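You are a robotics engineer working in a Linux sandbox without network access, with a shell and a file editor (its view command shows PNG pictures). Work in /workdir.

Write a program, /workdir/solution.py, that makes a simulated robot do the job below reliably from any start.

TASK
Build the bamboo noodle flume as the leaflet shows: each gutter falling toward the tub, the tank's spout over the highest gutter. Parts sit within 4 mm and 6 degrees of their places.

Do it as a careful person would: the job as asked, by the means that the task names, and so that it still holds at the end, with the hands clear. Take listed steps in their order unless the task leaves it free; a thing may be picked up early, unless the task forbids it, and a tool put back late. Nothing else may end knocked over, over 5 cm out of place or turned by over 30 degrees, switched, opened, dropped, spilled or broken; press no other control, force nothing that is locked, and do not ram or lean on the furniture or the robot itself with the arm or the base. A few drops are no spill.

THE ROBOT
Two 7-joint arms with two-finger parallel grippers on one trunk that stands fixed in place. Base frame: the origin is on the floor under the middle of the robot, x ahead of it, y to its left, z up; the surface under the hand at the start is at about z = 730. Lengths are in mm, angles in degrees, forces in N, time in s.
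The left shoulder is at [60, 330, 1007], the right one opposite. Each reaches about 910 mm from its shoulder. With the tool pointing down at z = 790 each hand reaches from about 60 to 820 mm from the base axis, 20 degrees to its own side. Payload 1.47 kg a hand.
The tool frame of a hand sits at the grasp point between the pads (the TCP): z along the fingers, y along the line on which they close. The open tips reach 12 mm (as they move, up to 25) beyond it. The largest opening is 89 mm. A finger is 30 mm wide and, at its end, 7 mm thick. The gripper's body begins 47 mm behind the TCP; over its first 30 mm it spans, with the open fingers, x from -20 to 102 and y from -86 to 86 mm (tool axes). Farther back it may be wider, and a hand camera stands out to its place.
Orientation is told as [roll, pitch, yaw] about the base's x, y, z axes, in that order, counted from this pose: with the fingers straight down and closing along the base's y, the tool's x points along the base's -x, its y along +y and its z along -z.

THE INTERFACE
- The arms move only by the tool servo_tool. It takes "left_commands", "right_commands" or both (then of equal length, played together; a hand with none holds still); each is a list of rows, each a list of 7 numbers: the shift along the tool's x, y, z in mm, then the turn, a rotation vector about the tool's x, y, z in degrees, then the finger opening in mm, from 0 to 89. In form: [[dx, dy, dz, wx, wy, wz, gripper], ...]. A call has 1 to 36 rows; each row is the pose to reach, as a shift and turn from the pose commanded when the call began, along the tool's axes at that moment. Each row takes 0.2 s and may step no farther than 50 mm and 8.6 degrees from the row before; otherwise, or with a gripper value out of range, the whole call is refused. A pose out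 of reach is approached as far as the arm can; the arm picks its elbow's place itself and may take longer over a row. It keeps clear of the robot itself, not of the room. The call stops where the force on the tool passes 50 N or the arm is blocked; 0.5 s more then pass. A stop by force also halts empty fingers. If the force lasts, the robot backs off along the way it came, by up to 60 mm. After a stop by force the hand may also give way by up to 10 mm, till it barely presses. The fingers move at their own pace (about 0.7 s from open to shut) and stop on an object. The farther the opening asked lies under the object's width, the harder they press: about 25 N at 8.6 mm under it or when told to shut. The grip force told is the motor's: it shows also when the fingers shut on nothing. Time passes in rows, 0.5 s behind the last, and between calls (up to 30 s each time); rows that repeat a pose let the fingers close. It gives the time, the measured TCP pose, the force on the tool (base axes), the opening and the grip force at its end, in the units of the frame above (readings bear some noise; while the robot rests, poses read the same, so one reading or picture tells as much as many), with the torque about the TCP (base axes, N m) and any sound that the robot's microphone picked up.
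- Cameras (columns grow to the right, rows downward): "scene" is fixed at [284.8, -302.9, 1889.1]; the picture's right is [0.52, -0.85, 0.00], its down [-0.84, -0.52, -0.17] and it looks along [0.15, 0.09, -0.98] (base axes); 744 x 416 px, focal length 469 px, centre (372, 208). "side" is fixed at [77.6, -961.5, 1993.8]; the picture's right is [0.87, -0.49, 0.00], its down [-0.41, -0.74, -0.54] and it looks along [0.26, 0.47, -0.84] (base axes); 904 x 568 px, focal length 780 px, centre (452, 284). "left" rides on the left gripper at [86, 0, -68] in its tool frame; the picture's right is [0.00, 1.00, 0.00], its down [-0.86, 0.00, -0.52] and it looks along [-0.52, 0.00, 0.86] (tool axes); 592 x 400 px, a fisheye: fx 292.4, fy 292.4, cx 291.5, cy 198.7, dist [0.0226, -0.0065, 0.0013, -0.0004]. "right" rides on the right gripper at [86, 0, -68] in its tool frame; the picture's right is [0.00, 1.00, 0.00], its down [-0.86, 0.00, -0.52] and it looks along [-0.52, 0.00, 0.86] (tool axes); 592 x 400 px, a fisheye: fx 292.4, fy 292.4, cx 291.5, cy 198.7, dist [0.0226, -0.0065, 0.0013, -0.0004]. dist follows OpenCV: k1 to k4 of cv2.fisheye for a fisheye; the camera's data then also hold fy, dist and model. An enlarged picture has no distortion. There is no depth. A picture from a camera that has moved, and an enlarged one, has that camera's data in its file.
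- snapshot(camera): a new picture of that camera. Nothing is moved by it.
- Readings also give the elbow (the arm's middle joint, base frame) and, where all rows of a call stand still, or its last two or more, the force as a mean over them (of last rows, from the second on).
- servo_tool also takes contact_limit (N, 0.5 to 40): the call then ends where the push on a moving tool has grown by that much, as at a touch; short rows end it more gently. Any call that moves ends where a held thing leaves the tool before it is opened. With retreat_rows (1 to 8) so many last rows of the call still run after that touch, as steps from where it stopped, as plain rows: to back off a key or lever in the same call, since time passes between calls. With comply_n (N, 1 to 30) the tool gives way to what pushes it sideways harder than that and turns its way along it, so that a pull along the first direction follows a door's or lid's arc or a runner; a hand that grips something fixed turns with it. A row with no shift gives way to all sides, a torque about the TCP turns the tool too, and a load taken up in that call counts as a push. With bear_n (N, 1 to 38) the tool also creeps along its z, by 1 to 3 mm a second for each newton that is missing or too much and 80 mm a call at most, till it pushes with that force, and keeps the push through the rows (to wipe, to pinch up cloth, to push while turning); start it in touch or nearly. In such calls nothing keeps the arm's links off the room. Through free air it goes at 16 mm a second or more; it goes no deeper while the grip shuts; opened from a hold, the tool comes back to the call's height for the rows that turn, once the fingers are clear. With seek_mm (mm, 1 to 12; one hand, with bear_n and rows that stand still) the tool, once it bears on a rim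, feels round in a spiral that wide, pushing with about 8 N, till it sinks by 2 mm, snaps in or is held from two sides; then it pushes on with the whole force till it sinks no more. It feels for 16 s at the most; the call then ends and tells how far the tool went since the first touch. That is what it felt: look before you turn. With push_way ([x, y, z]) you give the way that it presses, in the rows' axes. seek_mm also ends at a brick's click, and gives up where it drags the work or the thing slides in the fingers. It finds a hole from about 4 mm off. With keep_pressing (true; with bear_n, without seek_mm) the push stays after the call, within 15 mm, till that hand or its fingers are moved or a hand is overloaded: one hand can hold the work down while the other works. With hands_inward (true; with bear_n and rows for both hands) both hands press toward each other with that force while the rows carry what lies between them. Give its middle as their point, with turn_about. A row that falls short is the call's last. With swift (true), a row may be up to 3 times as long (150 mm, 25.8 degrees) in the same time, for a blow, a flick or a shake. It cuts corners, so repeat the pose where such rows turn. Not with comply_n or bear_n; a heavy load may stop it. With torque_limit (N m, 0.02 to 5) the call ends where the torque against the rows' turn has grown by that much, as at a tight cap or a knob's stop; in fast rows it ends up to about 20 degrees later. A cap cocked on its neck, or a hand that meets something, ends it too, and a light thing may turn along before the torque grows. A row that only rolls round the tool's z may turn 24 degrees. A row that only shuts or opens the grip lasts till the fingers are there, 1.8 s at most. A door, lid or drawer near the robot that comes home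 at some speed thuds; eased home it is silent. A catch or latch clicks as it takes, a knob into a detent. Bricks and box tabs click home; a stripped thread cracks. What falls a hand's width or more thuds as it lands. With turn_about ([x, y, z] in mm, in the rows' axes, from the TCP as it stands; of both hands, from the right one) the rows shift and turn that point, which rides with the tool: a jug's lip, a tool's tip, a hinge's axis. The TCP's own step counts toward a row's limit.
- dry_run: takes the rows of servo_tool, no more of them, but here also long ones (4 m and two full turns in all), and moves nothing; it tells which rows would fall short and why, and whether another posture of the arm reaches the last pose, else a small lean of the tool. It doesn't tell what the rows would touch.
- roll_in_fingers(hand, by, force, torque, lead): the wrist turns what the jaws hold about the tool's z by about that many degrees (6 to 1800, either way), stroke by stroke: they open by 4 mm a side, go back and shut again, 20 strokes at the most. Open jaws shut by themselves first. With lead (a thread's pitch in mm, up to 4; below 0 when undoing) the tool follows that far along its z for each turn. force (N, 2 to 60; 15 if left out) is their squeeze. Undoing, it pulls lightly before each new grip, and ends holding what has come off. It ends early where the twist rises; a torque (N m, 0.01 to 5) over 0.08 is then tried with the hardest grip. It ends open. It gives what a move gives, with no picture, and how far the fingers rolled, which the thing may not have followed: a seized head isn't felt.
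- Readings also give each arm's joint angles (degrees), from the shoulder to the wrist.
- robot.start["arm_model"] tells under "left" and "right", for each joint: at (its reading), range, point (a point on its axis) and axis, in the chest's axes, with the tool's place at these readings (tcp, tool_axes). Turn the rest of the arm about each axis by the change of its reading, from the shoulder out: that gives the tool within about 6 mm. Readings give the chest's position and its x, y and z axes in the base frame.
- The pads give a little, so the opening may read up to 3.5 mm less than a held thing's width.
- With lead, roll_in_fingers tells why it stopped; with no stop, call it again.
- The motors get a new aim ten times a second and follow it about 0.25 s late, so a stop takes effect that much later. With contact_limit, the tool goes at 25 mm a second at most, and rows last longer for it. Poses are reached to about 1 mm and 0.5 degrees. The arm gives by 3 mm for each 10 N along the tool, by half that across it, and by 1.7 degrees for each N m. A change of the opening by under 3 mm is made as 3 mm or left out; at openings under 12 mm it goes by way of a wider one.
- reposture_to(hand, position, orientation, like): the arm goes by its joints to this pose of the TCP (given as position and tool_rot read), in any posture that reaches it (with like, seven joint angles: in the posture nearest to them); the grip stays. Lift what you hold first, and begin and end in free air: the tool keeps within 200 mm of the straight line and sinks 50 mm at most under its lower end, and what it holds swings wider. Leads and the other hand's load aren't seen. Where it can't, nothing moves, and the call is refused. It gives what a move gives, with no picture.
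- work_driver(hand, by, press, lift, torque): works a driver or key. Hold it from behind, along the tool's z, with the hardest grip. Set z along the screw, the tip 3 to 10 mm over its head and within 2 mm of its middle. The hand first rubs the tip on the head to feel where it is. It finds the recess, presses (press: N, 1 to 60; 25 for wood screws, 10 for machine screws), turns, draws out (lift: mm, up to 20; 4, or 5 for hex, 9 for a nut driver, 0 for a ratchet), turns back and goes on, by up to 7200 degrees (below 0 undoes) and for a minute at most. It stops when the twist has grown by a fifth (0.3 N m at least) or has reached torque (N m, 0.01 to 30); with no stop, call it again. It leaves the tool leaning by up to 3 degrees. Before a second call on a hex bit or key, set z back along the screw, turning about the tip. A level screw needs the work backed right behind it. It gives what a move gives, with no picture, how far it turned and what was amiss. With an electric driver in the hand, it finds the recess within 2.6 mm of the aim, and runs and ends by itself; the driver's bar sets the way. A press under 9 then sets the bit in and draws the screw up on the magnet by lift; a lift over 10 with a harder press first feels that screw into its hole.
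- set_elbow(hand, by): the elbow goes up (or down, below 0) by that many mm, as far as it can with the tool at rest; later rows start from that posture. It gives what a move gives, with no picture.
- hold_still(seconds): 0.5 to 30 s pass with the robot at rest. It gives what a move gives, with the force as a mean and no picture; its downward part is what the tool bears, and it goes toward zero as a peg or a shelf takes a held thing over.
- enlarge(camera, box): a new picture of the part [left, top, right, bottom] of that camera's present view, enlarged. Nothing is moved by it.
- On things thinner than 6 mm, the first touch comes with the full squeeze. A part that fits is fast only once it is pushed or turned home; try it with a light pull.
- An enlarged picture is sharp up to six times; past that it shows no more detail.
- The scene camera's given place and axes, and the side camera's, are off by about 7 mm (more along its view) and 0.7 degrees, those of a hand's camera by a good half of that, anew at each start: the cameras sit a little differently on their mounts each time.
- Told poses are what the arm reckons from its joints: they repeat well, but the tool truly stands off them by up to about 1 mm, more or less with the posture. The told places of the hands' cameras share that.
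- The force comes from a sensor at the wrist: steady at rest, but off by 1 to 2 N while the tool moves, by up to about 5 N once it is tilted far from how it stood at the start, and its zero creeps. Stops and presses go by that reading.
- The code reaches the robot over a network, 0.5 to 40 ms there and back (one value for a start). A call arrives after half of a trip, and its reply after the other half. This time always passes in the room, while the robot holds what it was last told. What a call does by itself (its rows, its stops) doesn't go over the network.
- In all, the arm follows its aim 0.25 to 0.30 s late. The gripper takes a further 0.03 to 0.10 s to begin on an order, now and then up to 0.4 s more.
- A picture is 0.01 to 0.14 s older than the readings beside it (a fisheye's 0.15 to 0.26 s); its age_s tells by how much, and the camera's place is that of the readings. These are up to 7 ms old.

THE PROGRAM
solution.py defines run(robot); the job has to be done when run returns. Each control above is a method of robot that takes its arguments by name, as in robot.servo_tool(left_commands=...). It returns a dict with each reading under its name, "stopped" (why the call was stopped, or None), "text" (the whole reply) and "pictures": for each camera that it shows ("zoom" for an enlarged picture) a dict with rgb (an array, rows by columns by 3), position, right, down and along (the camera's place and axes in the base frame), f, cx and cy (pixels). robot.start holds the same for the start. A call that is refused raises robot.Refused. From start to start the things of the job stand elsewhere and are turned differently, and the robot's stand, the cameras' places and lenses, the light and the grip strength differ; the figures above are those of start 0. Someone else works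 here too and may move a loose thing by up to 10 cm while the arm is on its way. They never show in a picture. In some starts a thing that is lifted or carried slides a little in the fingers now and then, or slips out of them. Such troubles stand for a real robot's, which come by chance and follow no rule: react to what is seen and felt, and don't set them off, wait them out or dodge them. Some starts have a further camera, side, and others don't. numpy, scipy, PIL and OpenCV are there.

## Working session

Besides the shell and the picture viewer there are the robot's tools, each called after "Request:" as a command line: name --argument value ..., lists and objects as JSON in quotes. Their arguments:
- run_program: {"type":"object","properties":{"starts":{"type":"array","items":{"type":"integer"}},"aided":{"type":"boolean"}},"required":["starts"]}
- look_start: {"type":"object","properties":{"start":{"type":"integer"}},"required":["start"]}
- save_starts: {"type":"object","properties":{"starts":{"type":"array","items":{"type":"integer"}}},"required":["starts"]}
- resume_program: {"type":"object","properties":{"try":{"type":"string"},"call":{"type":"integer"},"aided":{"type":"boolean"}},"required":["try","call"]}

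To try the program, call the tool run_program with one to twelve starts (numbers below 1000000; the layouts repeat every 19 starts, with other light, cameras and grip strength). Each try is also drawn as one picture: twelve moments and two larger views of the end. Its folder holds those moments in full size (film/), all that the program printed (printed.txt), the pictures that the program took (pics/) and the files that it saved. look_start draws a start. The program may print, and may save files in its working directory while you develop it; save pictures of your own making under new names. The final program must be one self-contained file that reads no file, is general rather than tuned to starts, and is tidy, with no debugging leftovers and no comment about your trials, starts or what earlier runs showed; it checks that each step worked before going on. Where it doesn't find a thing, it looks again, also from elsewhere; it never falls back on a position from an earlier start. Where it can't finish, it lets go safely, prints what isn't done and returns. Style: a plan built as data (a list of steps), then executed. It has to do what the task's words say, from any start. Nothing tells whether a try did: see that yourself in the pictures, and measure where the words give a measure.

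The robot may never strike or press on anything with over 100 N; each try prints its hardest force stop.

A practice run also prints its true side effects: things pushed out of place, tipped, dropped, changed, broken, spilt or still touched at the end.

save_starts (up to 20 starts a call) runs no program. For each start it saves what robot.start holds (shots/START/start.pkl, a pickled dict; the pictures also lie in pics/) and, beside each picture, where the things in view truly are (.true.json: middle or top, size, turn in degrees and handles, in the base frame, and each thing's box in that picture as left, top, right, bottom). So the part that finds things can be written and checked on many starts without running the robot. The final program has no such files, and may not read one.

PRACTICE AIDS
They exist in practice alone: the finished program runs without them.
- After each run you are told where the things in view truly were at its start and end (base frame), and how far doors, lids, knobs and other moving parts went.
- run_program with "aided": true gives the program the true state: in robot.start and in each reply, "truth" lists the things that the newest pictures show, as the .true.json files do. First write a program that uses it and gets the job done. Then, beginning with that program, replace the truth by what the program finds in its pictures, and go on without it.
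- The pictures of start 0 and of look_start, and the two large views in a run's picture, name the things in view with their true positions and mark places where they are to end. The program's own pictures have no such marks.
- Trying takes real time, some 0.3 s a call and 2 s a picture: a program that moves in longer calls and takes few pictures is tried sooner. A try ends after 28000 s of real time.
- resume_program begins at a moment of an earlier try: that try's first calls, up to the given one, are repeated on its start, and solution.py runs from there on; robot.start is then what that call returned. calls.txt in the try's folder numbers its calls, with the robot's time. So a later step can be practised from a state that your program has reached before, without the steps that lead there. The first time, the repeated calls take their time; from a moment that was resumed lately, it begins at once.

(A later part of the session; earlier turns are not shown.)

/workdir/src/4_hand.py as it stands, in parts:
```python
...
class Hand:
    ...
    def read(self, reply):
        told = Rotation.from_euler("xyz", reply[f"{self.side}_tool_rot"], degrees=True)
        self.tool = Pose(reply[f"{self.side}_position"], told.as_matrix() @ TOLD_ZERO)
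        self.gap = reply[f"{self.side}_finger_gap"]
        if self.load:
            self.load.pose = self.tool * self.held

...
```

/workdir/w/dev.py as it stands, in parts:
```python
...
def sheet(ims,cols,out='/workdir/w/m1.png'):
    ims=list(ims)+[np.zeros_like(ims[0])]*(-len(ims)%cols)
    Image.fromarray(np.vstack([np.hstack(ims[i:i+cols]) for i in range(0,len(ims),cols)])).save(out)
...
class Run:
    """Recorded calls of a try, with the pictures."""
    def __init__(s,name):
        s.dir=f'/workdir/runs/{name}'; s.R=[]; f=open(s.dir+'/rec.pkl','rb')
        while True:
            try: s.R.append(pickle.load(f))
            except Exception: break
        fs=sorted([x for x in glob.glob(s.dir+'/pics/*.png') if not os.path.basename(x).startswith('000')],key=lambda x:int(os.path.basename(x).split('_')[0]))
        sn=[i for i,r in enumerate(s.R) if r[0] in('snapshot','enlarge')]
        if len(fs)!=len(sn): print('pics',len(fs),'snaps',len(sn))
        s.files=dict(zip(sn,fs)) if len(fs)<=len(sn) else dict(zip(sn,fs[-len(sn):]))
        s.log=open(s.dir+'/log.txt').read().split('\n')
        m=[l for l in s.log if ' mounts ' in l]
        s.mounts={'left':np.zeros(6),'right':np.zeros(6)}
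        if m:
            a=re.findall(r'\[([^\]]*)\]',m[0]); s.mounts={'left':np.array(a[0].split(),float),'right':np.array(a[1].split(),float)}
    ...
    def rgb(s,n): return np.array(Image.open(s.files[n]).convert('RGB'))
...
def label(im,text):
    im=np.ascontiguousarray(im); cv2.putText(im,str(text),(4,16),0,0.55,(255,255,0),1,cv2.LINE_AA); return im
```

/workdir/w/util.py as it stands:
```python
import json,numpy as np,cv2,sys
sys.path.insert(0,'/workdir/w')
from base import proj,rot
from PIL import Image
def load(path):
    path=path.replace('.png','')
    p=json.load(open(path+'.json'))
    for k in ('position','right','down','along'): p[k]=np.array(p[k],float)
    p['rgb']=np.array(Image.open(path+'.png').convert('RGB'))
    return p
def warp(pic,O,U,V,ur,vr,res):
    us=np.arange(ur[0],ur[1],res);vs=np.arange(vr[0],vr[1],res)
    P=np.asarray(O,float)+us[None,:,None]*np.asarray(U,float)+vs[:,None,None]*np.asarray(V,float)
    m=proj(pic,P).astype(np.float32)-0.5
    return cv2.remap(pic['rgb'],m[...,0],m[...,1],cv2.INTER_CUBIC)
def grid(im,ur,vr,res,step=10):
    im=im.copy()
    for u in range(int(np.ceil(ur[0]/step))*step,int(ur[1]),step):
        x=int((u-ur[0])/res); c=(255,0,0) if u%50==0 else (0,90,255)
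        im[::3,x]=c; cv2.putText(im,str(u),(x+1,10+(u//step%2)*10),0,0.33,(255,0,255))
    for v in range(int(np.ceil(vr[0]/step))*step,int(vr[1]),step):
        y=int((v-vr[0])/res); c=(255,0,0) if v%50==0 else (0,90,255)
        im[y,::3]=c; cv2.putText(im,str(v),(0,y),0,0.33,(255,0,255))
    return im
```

```bash
cd /workdir; grep -v "robot:\|found" runs/011_start2/log.txt | cut -c1-150; echo; grep -v "robot:\|found\|raw" runs/011_start0/log.txt | cut -c1-130 | grep -v "confirm\|SHOW\|gap"
```

```text
  63 mounts [3.3 0.2 -1.9 -0.5 -0.1 0.5] [2.5 -4.5 7.8 -0.3 0.1 -0.4] <board [637.4 -199.8 730.0] y-90.0 t0>
  76 confirm <short post [366.2 -272.0 730.0] y0.0 t0> 0.90 [-0.1 -0.2 0.0] 0.96
  77 PLAN post 2 right (366,-272,776 h48 l-0 r0) (660,-279,782 h6 l-0 r0)
  81 confirm <short post [366.4 -272.2 730.0] y0.0 t0> 0.89 [0.2 -0.2 0.0] 0.87
  84 gap 27.60 [0.2 0.1 0.0]
  88 HELD [-0.2 0.0 45.5] [-164.4 -73.0 -0.1]
  93 board 1.00 [-0.4 -0.6 -0.1]
  98 DROP {} from [0.4 -0.2 18.0] to [0.4 -0.4 0.0] h 0.00 F [0.2 0.4 -0.4]
 102 PLAY y 0.27 F -0.95
 105 PLAY -y 0.96 F -0.19
 108 PLAY x 0.67 F 0.02
 111 PLAY -x 0.64 F -0.59
 118 DROP {} from [0.3 1.2 17.7] to [0.5 0.2 -0.0] h 9.70 F [-0.7 -2.0 0.1]
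 124 DROP {} from [-0.3 -2.7 17.7] to [-0.3 -1.2 -0.0] h -0.20 F [1.1 3.0 -1.5]
 131 DROP {} from [-0.1 2.8 17.2] to [0.8 3.2 0.0] h 12.90 F [-0.4 0.2 -0.2]
 137 DROP {} from [2.2 -0.5 17.0] to [1.9 -0.7 -0.0] h 12.00 F [-0.7 0.0 -0.1]
 142 DROP {} from [-2.3 -0.6 17.6] to [-1.3 -0.5 -0.0] h 10.70 F [1.7 0.6 -1.0]
 150 DROP {'comply_n': 1.5} from [-0.0 -2.6 18.1] to [-0.9 -1.1 -0.0] h -0.10 F [0.1 0.0 -1.9]
 158 DROP {'seek_mm': 5, 'bear_n': 8} from [-0.1 3.6 18.8] to [-0.9 -0.9 -0.0] h 0.10 F [-0.2 -0.1 -0.7]
 167 DROP {'seek_mm': 5, 'bear_n': 8} from [-3.2 -0.7 19.8] to [-6.7 3.6 -0.1] h -0.20 F [0.6 1.9 -7.0]
 176 DROP {} from [0.7 -0.9 17.7] to [0.3 -0.1 0.0] h 12.90 F [0.3 -0.1 -0.3]
 184 DROP {} from [2.1 -1.2 18.1] to [2.0 -1.3 -0.0] h 12.80 F [-0.5 0.3 -0.5]
 192 DROP {} from [-1.9 0.8 18.0] to [-1.8 0.6 0.0] h 13.00 F [-0.2 0.2 0.1]
 197 DROP {} from [0.5 -1.8 18.0] to [1.4 -1.7 0.0] h 12.80 F [0.1 -0.1 -0.5]
 205 DROP {} from [-0.4 1.4 17.6] to [-0.2 1.1 0.0] h 13.00 F [-0.1 -0.1 -0.6]
 213 DROP {} from [-1.4 -0.8 16.9] to [-1.6 -1.7 -0.0] h 13.00 F [-0.0 0.2 -0.2]
 221 DROP {} from [1.9 0.9 17.8] to [1.3 1.6 0.0] h 13.10 F [-0.3 0.7 -0.6]
 229 DROP {} from [2.2 -3.1 17.9] to [1.9 -2.4 -0.0] h 12.90 F [-0.1 0.5 -0.9]
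 234 DROP {} from [-0.9 -3.4 18.6] to [-1.4 -3.3 -0.0] h 12.90 F [0.0 -0.2 -0.4]
 239 DROP {} from [-2.8 -0.8 17.3] to [-2.9 -0.3 -0.0] h 12.90 F [-0.1 0.1 -0.4]
 244 DROP {} from [-1.9 2.1 17.8] to [-1.7 2.1 0.0] h 12.90 F [-0.0 0.1 -0.8]
 249 DROP {} from [1.7 2.3 18.0] to [2.2 2.1 0.0] h 13.10 F [0.1 -0.3 -0.5]
 255 DROP {} from [3.3 -0.2 18.0] to [3.8 -0.4 -0.0] h 12.90 F [-0.2 -0.2 -0.1]
 271 confirm <short post [368.3 -116.1 730.0] y0.0 t0> 0.79 [-0.0 -0.3 0.0] 0.98
 272 PLAN post 1 right (368,-116,776 h120 l-0 r0) (660,-359,782 h-6 l-0 r0)
 276 confirm <short post [367.6 -115.9 730.0] y0.0 t0> 0.86 [-0.7 0.2 0.0] 0.90
 282 gap 27.60 [-0.3 0.2 -0.1]
 286 HELD [-0.2 0.0 45.4] [-89.6 -156.1 0.4]
 291 board 0.89 [-9.1 -6.0 0.1]
 296 DROP {} from [0.1 0.1 17.7] to [0.4 0.3 -0.0] h 0.00 F [-0.1 0.2 -0.6]
 313 confirm <gutter [416.4 25.8 730.0] y80.4 t0> 0.94 [-0.3 -0.7 0.0] 0.96
 314 PLAN lowest gutter right (416,26,776 h80 l-0 r0) (660,-319,837 h-90 l-0 r0)
 318 confirm <gutter [416.7 25.9 730.0] y80.2 t0> 0.88 [0.4 0.1 0.0] 0.84
 321 gap 44.00 [0.6 -0.0 0.1]
 325 HELD [-0.2 0.0 46.3] [-180.0 0.1 -0.3]
 331 board 1.00 [-8.6 -6.5 0.1]
 339 DROP {} from [0.3 0.3 19.8] to [-1.1 1.2 -0.0] h 16.80 F [-0.9 0.2 4.6]
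 344 DROP {} from [-0.8 -1.8 16.7] to [-1.5 -0.5 -0.0] h 16.80 F [-0.1 -0.7 3.8]
 352 DROP {} from [0.5 1.4 16.4] to [0.7 1.3 0.0] h 15.10 F [-0.4 0.6 2.8]
 360 DROP {} from [-1.5 0.5 14.9] to [-2.6 0.4 -0.0] h 14.30 F [0.6 -0.2 -0.3]
 365 DROP {} from [1.6 0.1 16.0] to [1.6 -0.4 -0.0] h 13.00 F [0.8 0.1 -1.3]
 373 DROP {} from [-0.6 2.3 15.4] to [-1.0 2.0 -0.0] h 13.40 F [0.4 0.6 -0.4]
 378 DROP {} from [0.9 -1.2 16.2] to [1.2 -1.7 0.0] h 12.60 F [0.1 0.2 -1.3]
 385 DROP {} from [-2.6 -1.9 14.6] to [-2.2 -0.9 -0.0] h 13.80 F [0.3 -0.3 -0.5]
 391 DROP {} from [-2.9 1.5 16.5] to [-2.0 1.4 0.0] h 13.50 F [-0.5 0.6 -0.5]
 397 DROP {} from [0.2 3.0 15.0] to [0.3 2.9 0.0] h 12.80 F [0.1 -0.5 -0.4]
 405 DROP {} from [2.1 1.7 15.0] to [2.9 1.8 -0.0] h 12.00 F [0.0 0.1 -0.3]
 412 DROP {} from [2.6 -2.0 15.7] to [3.1 -2.2 0.0] h 11.90 F [0.2 -0.2 -1.3]
 420 DROP {} from [0.9 -3.5 16.4] to [1.0 -3.0 0.0] h 11.90 F [-0.0 -0.3 0.0]
 438 confirm <tank post [501.0 -31.9 737.0] y0.0 t0> 1.00 [0.5 -0.2 0.0] 0.98
 439 PLAN post 7 left (500,-31,881 h-36 l10 r0) (660,76,881 h-18 l10 r0)
 443 confirm <tank post [500.7 -31.9 737.0] y0.0 t0> 0.97 [-0.3 0.0 0.0] 0.97
 449 gap 27.60 [0.2 0.6 -0.4]
 453 HELD [-23.0 0.0 141.4] [-167.4 54.4 -14.2]
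 458 board 1.00 [-1.3 -5.2 0.3]
 466 DROP {} from [3.7 -0.2 18.3] to [0.3 0.1 0.0] h 0.10 F [-0.1 0.1 -1.0]
 470 PLAY y 1.67 F -1.03
 473 PLAY -y -0.20 F -0.67
 476 PLAY x 0.75 F -0.82
 479 PLAY -x 0.77 F -0.60
 485 DROP {} from [3.4 2.5 17.6] to [0.4 1.5 0.1] h 0.00 F [0.1 0.1 -0.5]
 493 DROP {} from [3.2 -2.0 18.3] to [-1.3 -1.0 -0.2] h 12.81 F [0.0 0.1 -0.4]
 501 DROP {} from [3.2 3.5 17.2] to [0.4 2.0 0.1] h -0.20 F [0.6 -2.7 -0.5]
 506 DROP {} from [5.3 0.7 17.6] to [3.4 1.1 0.6] h 0.31 F [-0.6 0.5 -0.7]
 512 DROP {} from [0.4 0.5 18.4] to [-1.9 0.6 -0.3] h 12.80 F [0.5 0.2 -0.9]
 519 DROP {'comply_n': 1.5} from [3.6 -1.3 17.7] to [4.6 -2.3 0.8] h 12.53 F [3.1 0.8 -15.9]
 528 DROP {'seek_mm': 5, 'bear_n': 8} from [1.9 4.8 11.8] to [0.8 0.1 0.1] h 11.12 F [1.6 -0.5 -4.0]
 534 DROP {'seek_mm': 5, 'bear_n': 8} from [-0.3 0.6 19.3] to [-3.9 -0.2 -0.7] h 10.95 F [0.8 4.2 -7.0]
 545 DROP {} from [4.1 0.7 17.6] to [1.3 0.8 0.2] h -1.69 F [0.7 -0.1 -3.4]
 560 confirm <tank [853.9 175.3 730.0] y-69.6 t0> 0.97 [-0.1 -0.2 0.0] 0.99
 561 PLAN tank left (851,176,808 h-10 l30 r0) (658,77,964 h-30 l30 r0)
 565 confirm <tank [853.5 175.5 730.0] y-71.5 t0> 1.00 [-0.4 0.2 0.0] 0.99
 571 gap 53.90 [0.4 -0.4 -0.2]
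 575 HELD [-36.4 -0.0 68.4] [139.5 80.7 37.0]
 579 board 1.00 [-1.7 -4.9 0.4]
 586 DROP {} from [7.6 -0.3 13.9] to [0.3 0.1 0.1] h -0.50 F [0.8 0.4 -1.4]
 590 PLAY y 5.85 F -0.27
 593 PLAY -y 6.55 F -0.14
 596 PLAY x 6.64 F 0.26
 599 PLAY -x 4.87 F 0.21
 605 DROP {} from [8.1 1.4 12.4] to [1.2 1.2 0.7] h -0.70 F [2.3 0.6 -4.2]
 610 DROP {} from [8.8 -3.3 13.1] to [1.1 -3.5 0.7] h 10.50 F [-0.0 -0.3 -0.1]
 618 DROP {} from [8.5 3.5 12.5] to [0.6 2.9 0.3] h -0.70 F [0.4 0.3 -0.5]
 624 DROP {} from [10.3 -0.3 12.2] to [2.5 -0.8 1.4] h -0.10 F [0.5 0.3 -1.4]
 629 DROP {} from [6.1 -0.4 14.0] to [-0.6 0.0 -0.4] h -0.59 F [2.4 0.7 -3.8]
 637 DROP {'comply_n': 1.5} from [8.4 -2.7 13.5] to [0.8 -2.5 0.4] h -0.30 F [1.5 0.3 -3.3]
 643 DROP {'seek_mm': 5, 'bear_n': 8} from [8.8 3.0 13.2] to [0.6 0.7 0.4] h -1.14 F [4.9 -0.0 -7.8]
 651 DROP {'seek_mm': 5, 'bear_n': 8} from [5.8 -0.3 15.3] to [-3.0 -1.1 -1.8] h -1.05 F [3.9 -0.3 -7.2]
 662 DROP {} from [9.0 -0.4 12.8] to [0.8 0.3 0.5] h -0.99 F [0.5 0.4 -1.1]
 677 confirm <lid [497.0 292.4 730.0] y0.0 t0> 0.99 [0.3 -0.4 0.0] 0.99
 678 PLAN lid left (496,291,771 h72 l10 r0) (659,76,1001 h-18 l10 r0)
 681 confirm <lid [496.8 293.4 730.0] y0.0 t0> 0.85 [-0.2 0.9 0.0] 0.98
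 684 gap 17.10 [0.0 0.0 0.4]
 688 HELD [-5.2 -0.0 41.0] [140.5 102.3 12.2]
 693 board 1.00 [-1.6 -4.5 0.3]
 701 DROP {} from [2.1 0.4 10.5] to [0.9 0.1 0.2] h -1.79 F [0.4 -0.0 -2.3]
 705 PLAY y 2.42 F 0.22
 708 PLAY -y 3.91 F 0.09
 711 PLAY x 5.50 F -0.69
 714 PLAY -x 2.33 F 0.39
 721 DROP {} from [3.2 1.1 10.1] to [1.6 0.4 0.3] h -1.90 F [0.5 -0.3 -3.1]
 728 DROP {} from [3.6 -3.4 10.5] to [2.2 -3.1 0.4] h 4.90 F [-0.4 -0.1 -0.3]
 733 DROP {} from [3.3 2.7 10.3] to [1.8 2.7 0.3] h -1.79 F [0.1 -0.0 -3.4]
 738 DROP {} from [5.3 -0.5 9.8] to [3.4 -0.3 0.6] h -2.00 F [0.0 0.2 -3.5]
 743 DROP {} from [0.6 -0.4 11.7] to [-1.4 -0.6 -0.2] h 4.50 F [0.4 -0.0 -0.3]
 751 DROP {'comply_n': 1.5} from [3.7 -3.7 10.1] to [2.1 -5.5 0.4] h 4.41 F [0.8 -0.6 -6.7]
 759 DROP {'seek_mm': 5, 'bear_n': 8} from [3.6 2.9 11.5] to [7.0 -0.3 1.2] h -1.80 F [-0.1 -0.1 -8.4]
 768 DROP {'seek_mm': 5, 'bear_n': 8} from [-0.9 -0.3 12.0] to [0.3 3.1 0.0] h 4.70 F [1.2 -0.9 -8.0]
 779 DROP {} from [4.0 -0.5 10.8] to [1.7 -0.8 0.3] h -2.50 F [0.1 0.3 -3.0]
 797 confirm <cup [511.5 -449.0 730.0] y0.0 t0> 1.00 [-0.7 -0.5 0.0] 0.96
 798 PLAN first cup right (511,-449,784 h-12 l-0 r0) (594,-109,797 h18 l-0 r0)
 801 confirm <cup [511.4 -449.4 730.0] y0.0 t0> 0.99 [-0.0 -0.4 0.0] 0.95
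 804 gap 53.90 [-0.1 -0.3 0.2]
 808 HELD [0.2 0.0 54.0] [-178.9 18.8 0.2]
 813 board 0.99 [-5.0 -4.7 0.1]
 820 DROP {} from [0.1 -0.3 11.6] to [0.4 -0.0 -0.0] h 0.20 F [0.2 -0.0 -1.0]
 824 PLAY y 1.41 F -0.79
 827 PLAY -y 2.30 F -0.23
 830 PLAY x 2.10 F -0.35
 833 PLAY -x 1.79 F -0.31
 839 DROP {} from [0.2 0.8 12.5] to [0.1 0.8 0.0] h 0.00 F [-0.2 -0.1 -0.6]
 844 DROP {} from [0.2 -2.9 11.5] to [0.6 -2.7 -0.0] h 7.10 F [-0.0 0.1 -0.2]
 852 DROP {} from [-0.1 2.2 12.1] to [0.2 2.6 0.0] h 6.90 F [-0.3 -0.1 -0.9]
 860 DROP {} from [1.5 -0.7 12.5] to [2.1 -0.6 -0.0] h 0.20 F [-2.0 -1.7 -0.6]
 868 DROP {} from [-3.0 -0.8 11.9] to [-2.6 -0.4 -0.0] h 6.40 F [0.3 0.1 0.2]
 876 DROP {'comply_n': 1.5} from [-0.3 -3.7 11.7] to [2.0 -2.5 0.0] h 5.10 F [-1.4 2.2 -10.2]
 882 DROP {'seek_mm': 5, 'bear_n': 8} from [0.3 3.3 12.4] to [1.0 -0.6 -0.0] h -5.49 F [-4.9 5.3 -9.0]
 891 DROP {'seek_mm': 5, 'bear_n': 8} from [-3.8 -0.2 12.5] to [-6.7 -1.4 -0.0] h -5.90 F [3.7 3.1 -9.1]
 900 DROP {} from [-0.1 -0.6 11.8] to [0.1 -0.5 -0.0] h -3.70 F [0.2 0.1 -0.3]
 913 real 1833.96 cpu 23.13

  63 mounts [-0.1 -3.3 0.7 -0.3 -0.1 -0.2] [0.4 -1.1 3.0 -0.1 -0.0 -0.1] <board [537.3 -249.5 730.0] y-89.9 t0>
  77 PLAN post 2 right (411,-290,786 h60 l-15 r0) (562,-328,786 h6 l-15 r-0)
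  92 HELD [10.9 0.0 47.3] [-148.4 -85.5 19.6]
 124 board 1.00 [-0.2 -0.0 0.2]
 132 DROP {} from [-5.0 -0.3 17.8] to [1.2 -0.5 -0.3] h 3.59 F [3.1 0.8 -0.6]
 139 DROP {} from [-3.6 -0.6 18.0] to [1.5 -0.3 -0.4] h 3.31 F [-0.4 0.3 -0.3]
 147 DROP {} from [-6.5 1.2 16.9] to [-1.7 1.0 0.5] h 15.89 F [0.1 0.1 -0.1]
 152 DROP {} from [-4.3 -2.0 17.6] to [1.3 -0.6 -0.3] h 13.29 F [1.4 1.9 -0.7]
 157 DROP {} from [-4.5 1.9 18.0] to [1.2 1.2 -0.3] h 3.49 F [2.9 -1.2 -1.4]
 163 DROP {} from [-6.2 -0.9 17.7] to [0.3 -0.2 -0.1] h 5.09 F [3.1 0.6 -0.8]
 168 DROP {} from [-3.3 1.0 18.6] to [1.2 0.8 -0.3] h 15.60 F [-0.8 0.0 -0.1]
 173 DROP {} from [-2.7 -2.6 18.1] to [2.3 -2.6 -0.6] h 17.70 F [-0.2 0.3 -0.8]
 178 DROP {} from [-6.0 -2.6 17.6] to [-0.7 -2.7 0.2] h 17.91 F [-0.3 -0.0 -0.7]
 183 DROP {} from [-7.9 0.0 16.7] to [-3.1 0.1 0.8] h 16.99 F [-0.0 -0.2 -0.2]
 190 DROP {} from [-6.6 2.6 16.7] to [-0.8 1.5 0.2] h 15.19 F [1.6 -1.3 -2.5]
 198 DROP {} from [-3.1 3.5 18.4] to [1.9 3.5 -0.5] h 17.60 F [-0.4 -0.1 -0.7]
 203 DROP {} from [-1.9 0.5 18.6] to [2.4 0.7 -0.6] h 17.20 F [-0.8 -0.1 0.1]
 216 TROUBLE post 1 no hand can bring the short post to its place
 220 PLAN lowest gutter right (322,-499,776 h-92 l-0 r0) (561,-368,837 h90 l-0 r0)
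 233 HELD [1.2 0.0 46.3] [-0.5 179.9 0.5]
 264 board 1.00 [-1.7 -0.5 0.4]
 270 DROP {} from [0.1 0.2 15.4] to [0.1 -0.3 -0.0] h 0.80 F [0.1 0.8 -1.1]
 289 PLAN post 7 left (411,-69,878 h-48 l-0 r0) (560,26,878 h-30 l-0 r0)
 300 HELD [-0.2 0.0 142.1] [-164.2 73.5 0.1]
 305 board 1.00 [-0.4 -0.6 0.2]
 313 DROP {} from [0.3 0.3 17.8] to [1.1 -0.3 -0.0] h 0.10 F [0.3 0.3 -0.8]
 329 PLAN tank left (599,169,803 h20 l-0 r0) (560,26,959 h-105 l-0 r0)
 343 HELD [-0.2 0.0 72.8] [178.1 -24.0 -0.1]
 371 board 0.98 [-0.5 -1.6 0.2]
 379 DROP {} from [0.2 -0.7 18.8] to [0.8 -0.1 -0.0] h 19.31 F [0.2 -0.7 4.7]
 384 DROP {} from [-1.0 -1.5 18.7] to [-0.4 -1.8 0.0] h 18.50 F [0.1 -1.4 8.1]
 390 DROP {} from [0.9 1.0 18.6] to [1.5 3.9 -0.0] h 18.50 F [0.3 1.1 6.2]
 397 DROP {} from [-2.3 0.5 17.8] to [-2.9 1.2 -0.0] h 18.10 F [-0.7 0.6 7.2]
 404 DROP {} from [1.6 -0.6 17.6] to [3.4 0.4 -0.0] h 18.10 F [0.8 -0.6 6.1]
 410 DROP {} from [-0.5 1.6 17.8] to [-1.4 2.3 -0.0] h 17.90 F [-0.4 0.7 5.4]
 418 DROP {} from [0.1 -1.7 17.5] to [0.5 -2.1 -0.0] h 17.70 F [-0.2 -0.7 6.2]
 424 DROP {} from [-3.0 -1.0 17.6] to [-4.1 0.2 0.0] h 17.90 F [-0.7 0.1 4.5]
 430 DROP {} from [-2.2 1.8 17.8] to [-2.2 3.8 -0.0] h 18.10 F [0.0 0.9 5.1]
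 437 DROP {} from [0.6 3.0 17.8] to [1.1 1.9 -0.0] h 17.61 F [0.7 1.0 7.1]
 443 DROP {} from [3.1 0.6 17.4] to [3.8 1.5 -0.0] h 17.41 F [0.8 -0.3 5.0]
 449 DROP {} from [2.4 -2.2 17.5] to [2.2 -2.8 0.0] h 17.60 F [0.6 -0.7 5.5]
 455 DROP {} from [-0.6 -3.3 17.6] to [-1.2 -3.1 0.0] h 17.40 F [-0.4 -0.4 4.7]
 475 PLAN lid right (432,149,771 h48 l10 r0) (558,25,1001 h30 l10 r0)
 489 HELD [-5.5 0.0 41.3] [160.1 71.1 14.4]
 519 board 1.00 [0.6 0.1 0.4]
 524 DROP {} from [2.0 -0.2 11.0] to [0.4 -0.2 0.1] h -1.70 F [0.4 -0.2 -2.9]
 540 PLAN first cup right (324,130,787 h60 l-15 r0) (495,-158,800 h18 l-15 r0)
 551 HELD [12.2 0.0 55.8] [-148.6 -85.9 19.8]
 581 board 1.00 [-1.2 -0.0 0.4]
 588 DROP {} from [-3.4 0.1 11.3] to [0.7 -0.4 -0.2] h 0.22 F [-0.1 0.3 -0.6]
 601 real 973.50 cpu 29.25
```

```bash
cd /workdir && OMP_NUM_THREADS=1 python3 - <<'E'
exec(open('/workdir/w/dev.py').read())
r=Run('011_start0')
Z=[n for n in r.files if r.R[n][0]=='enlarge']
print([(n,r.rgb(n).shape[:2]) for n in Z])
print(r.R[Z[0]][2]['pictures'], r.R[Z[0]][1]); print(r.R[Z[0]][2]['text'])
print([l for l in r.log if 'SHOW' in l])
E
```

```text
[(71, (592, 592)), (72, (592, 592)), (77, (592, 592)), (92, (592, 592)), (101, (592, 592)), (102, (592, 592)), (108, (592, 592)), (109, (592, 592)), (115, (592, 592)), (116, (592, 592)), (125, (592, 592)), (212, (592, 592)), (216, (592, 592)), (220, (592, 592)), (233, (592, 592)), (243, (592, 592)), (249, (592, 592)), (255, (592, 592)), (265, (592, 592)), (278, (592, 592)), (282, (592, 592)), (289, (592, 592)), (300, (592, 592)), (306, (592, 592)), (321, (592, 592)), (325, (592, 592)), (329, (592, 592)), (343, (592, 592)), (351, (592, 592)), (357, (592, 592)), (363, (592, 592)), (372, (592, 592)), (463, (592, 592)), (467, (592, 592)), (475, (592, 592)), (489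, (592, 592)), (499, (592, 592)), (505, (592, 592)), (511, (592, 592)), (520, (592, 592)), (532, (592, 592)), (536, (592, 592)), (540, (592, 592)), (551, (592, 592)), (561, (592, 592)), (567, (592, 592)), (573, (592, 592)), (582, (592, 592)), (596, (592, 592)), (601, (592, 592))]
{'zoom': {'position': array([ 594.7, -328.5,  896.6]), 'right': array([ 0., -1., -0.]), 'down': array([-0.93, -0.  ,  0.36]), 'along': array([-0.36,  0.  , -0.93]), 'f': 1948.6, 'cx': 306.2, 'cy': 576.1, 'age_s': 0.167}} {'camera': 'right', 'box': [247, 116, 333, 200]}
6.66 times; it has an f, cx and cy of its own
[' 100 SHOW short post 25', ' 107 SHOW short post 55', ' 114 SHOW short post 85', ' 242 SHOW gutter 25', ' 248 SHOW gutter 55', ' 254 SHOW gutter 85', ' 350 SHOW tank 25', ' 356 SHOW tank 55', ' 362 SHOW tank 85', ' 498 SHOW lid 25', ' 504 SHOW lid 55', ' 510 SHOW lid 85', ' 560 SHOW cup 25', ' 566 SHOW cup 55', ' 572 SHOW cup 85']
```

```bash
cd /workdir && OMP_NUM_THREADS=1 python3 - <<'E'
exec(open('/workdir/w/dev.py').read())
r=Run('011_start0')
sheet([label(cv2.resize(r.rgb(n),(480,480),interpolation=cv2.INTER_AREA),n) for n in (71,72,92,101,108,125,233,243,249,255,265,278)],4)
print('ok')
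E
```

```text
ok
```

View /workdir/w/m1.png

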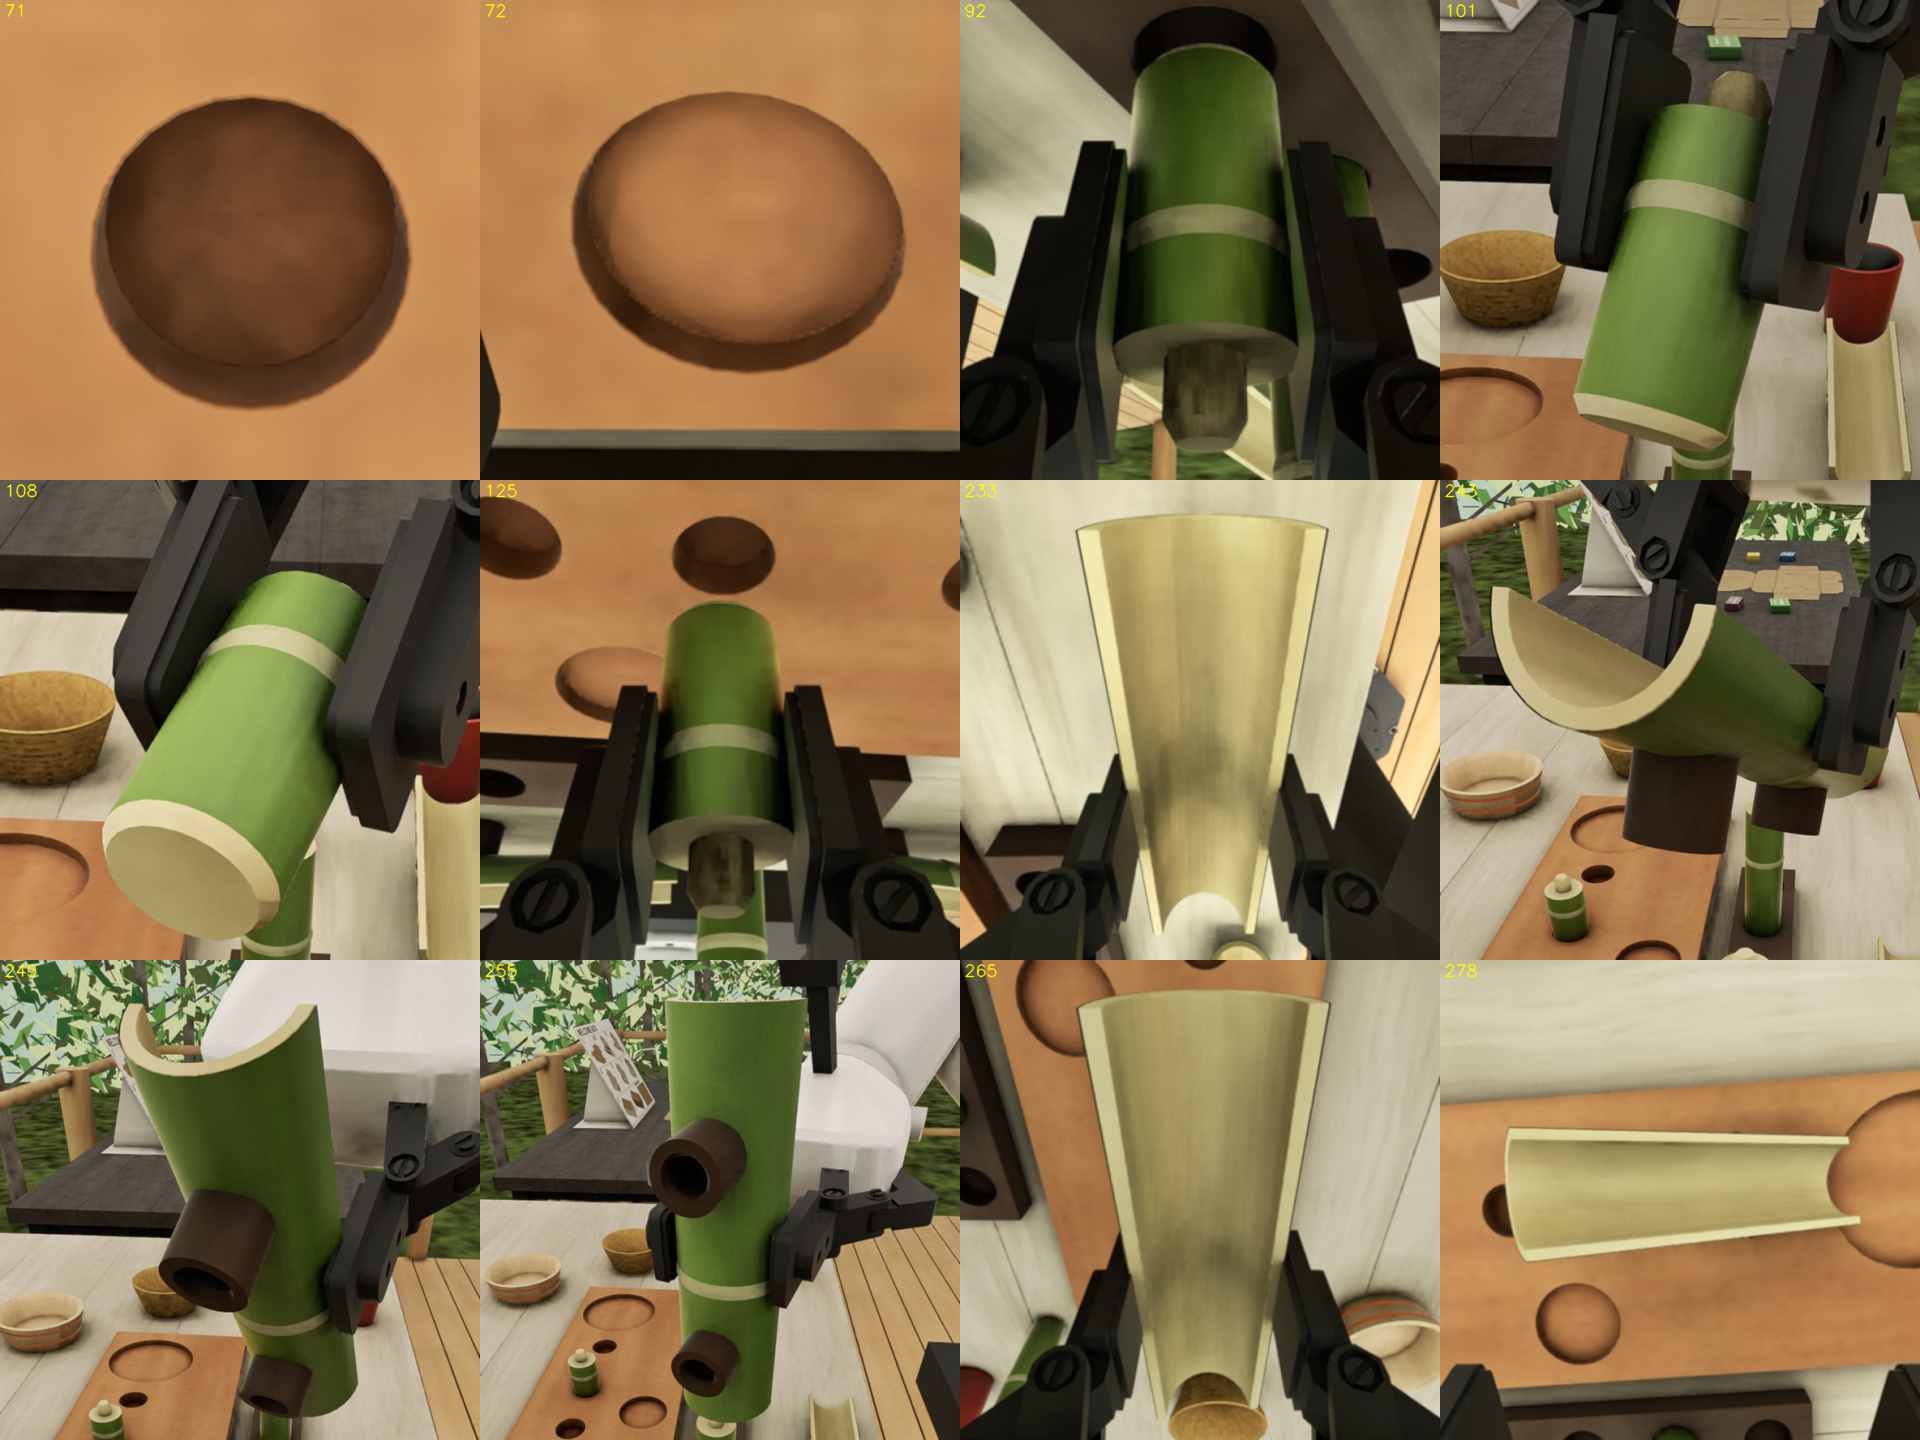

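```bash
cd /workdir && OMP_NUM_THREADS=1 python3 - <<'E'
exec(open('/workdir/w/dev.py').read())
r=Run('011_start0')
sheet([label(cv2.resize(r.rgb(n),(440,440),interpolation=cv2.INTER_AREA),n) for n in (329,343,351,363,372,489,499,505,520,551,561,573)],4)
print('ok')
E
```

```text
ok
```

View /workdir/w/m1.png

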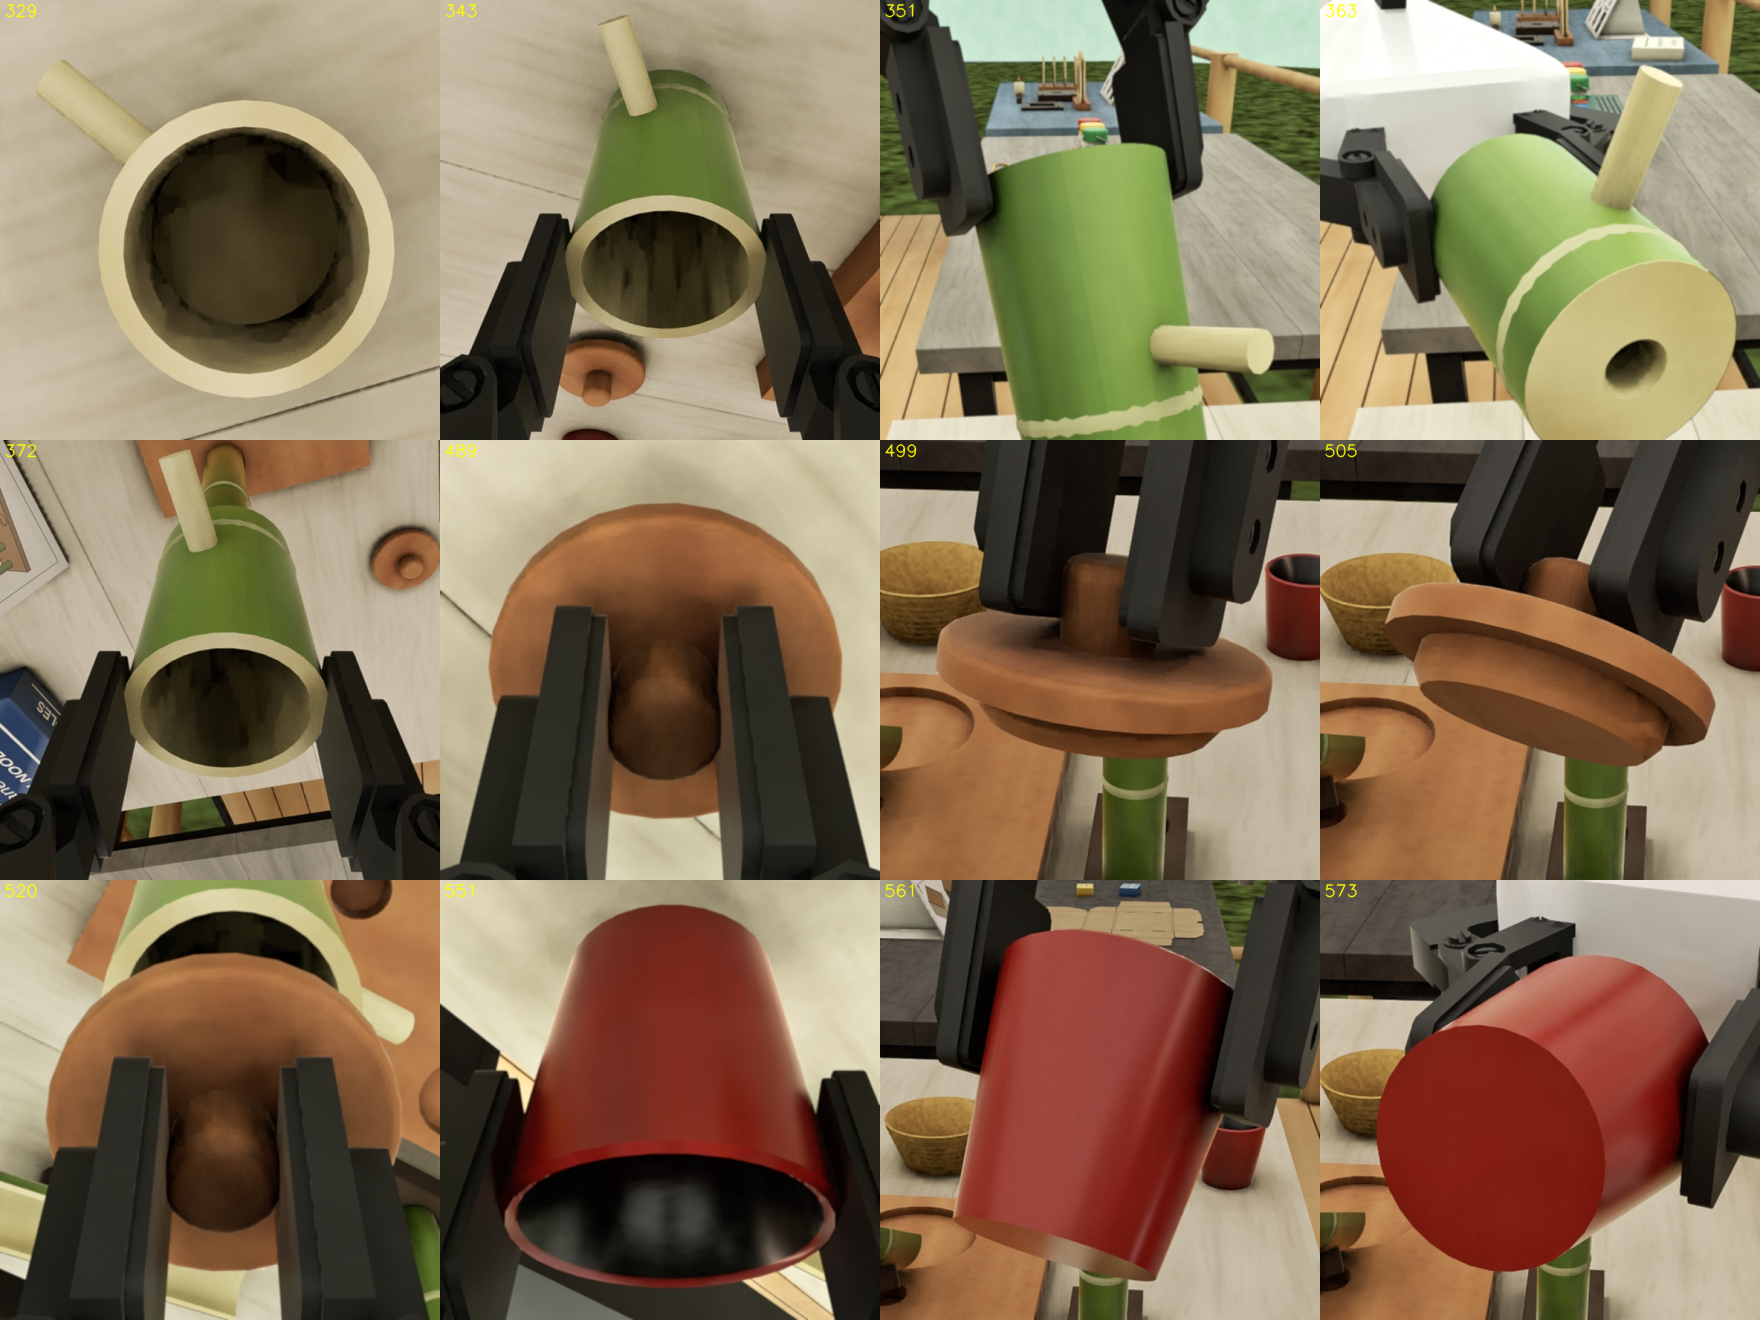

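```bash
cd /workdir && OMP_NUM_THREADS=1 python3 - <<'E'
exec(open('/workdir/w/dev.py').read())
r=Run('010_start3')
for n in range(194,200):
    name,kw,rep=r.R[n]
    print(n,name,len(kw.get('left_commands',[])),rep.get('clock'),rep.get('left_position'),rep.get('left_finger_gap'),rep.get('left_contact_force'),rep['stopped'],[l for l in rep['text'].split('\n') if not l.startswith(('left','right','chest','clock'))])
import collections
for name in ('010_start0','010_start2','010_start3','010_start9','011_start0','011_start2'):
    r=Run(name); C=collections.Counter()
    for n,(nm,kw,rep) in enumerate(r.R):
        for l in rep.get('text','').split('\n'):
            if not l.startswith(('left','right','chest','clock')) and nm not in('snapshot','enlarge','start'): C[re.sub(r'[-\d.]+','#',l)[:150]]+=1
    print(name); [print('   ',c,l) for l,c in C.items() if 'changed by as much' not in l and 'mean' not in l]
E
grep -h "TROUBLE\|SLIP" runs/010_start0/log.txt runs/010_start2/log.txt runs/010_start9/log.txt | cut -c1-140
```

```text
194 servo_tool 10 290.9 [407.4, -240.6, 848.5] 44.0 [0.4, -0.7, 0.6] None []
195 servo_tool 2 292.1 [406.9, -240.9, 848.3] 27.6 [0.7, -1.6, 0.2] None []
196 servo_tool 4 293.5 [406.9, -240.3, 868.9] 27.6 [0.7, -1.1, 0.1] None []
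197 servo_tool 4 294.9 [406.7, -240.4, 960.8] 27.6 [0.8, -1.2, -0.3] None []
198 servo_tool 10 297.5 [562.0, -115.7, 961.6] 0.0 [0.2, -0.9, 0.0] stopped in row 10 (left hand): the held thing left the tool; the commanded pose is now the measured one ['heard: thud', 'stopped in row 10 (left hand): the held thing left the tool; the commanded pose is now the measured one']
199 servo_tool 1 298.8 [562.4, -115.3, 1001.7] 88.8 [0.6, -1.4, 0.6] None []
010_start0
    2 heard: thud
010_start2
010_start3
    1 heard: thud
    1 stopped in row # (left hand): the held thing left the tool; the commanded pose is now the measured one
    1 heard: thud, thud
010_start9
    137 stops so far: #, the hardest at # N
    1 stopped in row # (left hand): the force on the tool passed its limit at # N (the readings are from after the stop); the commanded pose is now the meas
    1 heard: thud
011_start0
011_start2
    4 the right tool went since the first touch: [#, #, #]
    1 stopped in row # (right hand): it sank and bears again, or is held from two sides; the commanded pose is now the measured one
    6 the left tool went since the first touch: [#, #, #]
 554 TROUBLE post 2 the short post doesn't go into its place
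 837 TROUBLE post 2 the short post doesn't go into its place
 918 TROUBLE post 2 things were moved
 986 TROUBLE post 1 no short post is to be seen
1019 TROUBLE post 1 no short post is to be seen
1052 TROUBLE post 1 no short post is to be seen
1085 TROUBLE post 1 no hand can bring the short post to its place
1085 TROUBLE post 1 no hand can bring the short post to its place
1085 TROUBLE post 1 no hand can bring the short post to its place
1429 TROUBLE first cup the cup doesn't go into its place
1602 TROUBLE first cup the cup doesn't go into its place
1794 TROUBLE first cup the cup doesn't go into its place
1971 TROUBLE first cup the cup doesn't go into its place
 352 TROUBLE post 2 things were moved
 367 TROUBLE post 2 things were moved
 546 TROUBLE post 2 the short post doesn't go into its place
 860 TROUBLE post 1 the short post doesn't go into its place
1274 TROUBLE first cup the cup doesn't go into its place
1308 TROUBLE second cup the right arm didn't arrive (out of reach)
1313 TROUBLE second cup the right arm didn't arrive (out of reach)
1318 TROUBLE second cup the right arm didn't arrive (out of reach)
1323 TROUBLE second cup the right arm didn't arrive (out of reach)
1328 TROUBLE second cup the right arm didn't arrive (out of reach)
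1333 TROUBLE second cup the right arm didn't arrive (out of reach)
 393 TROUBLE lowest gutter the gutter wasn't where it had been
 748 TROUBLE lid the left arm didn't arrive (stopped in row 1 (left hand): the force on the tool passed its limit at 50 N (the readings are 
 770 TROUBLE lid things were moved
```

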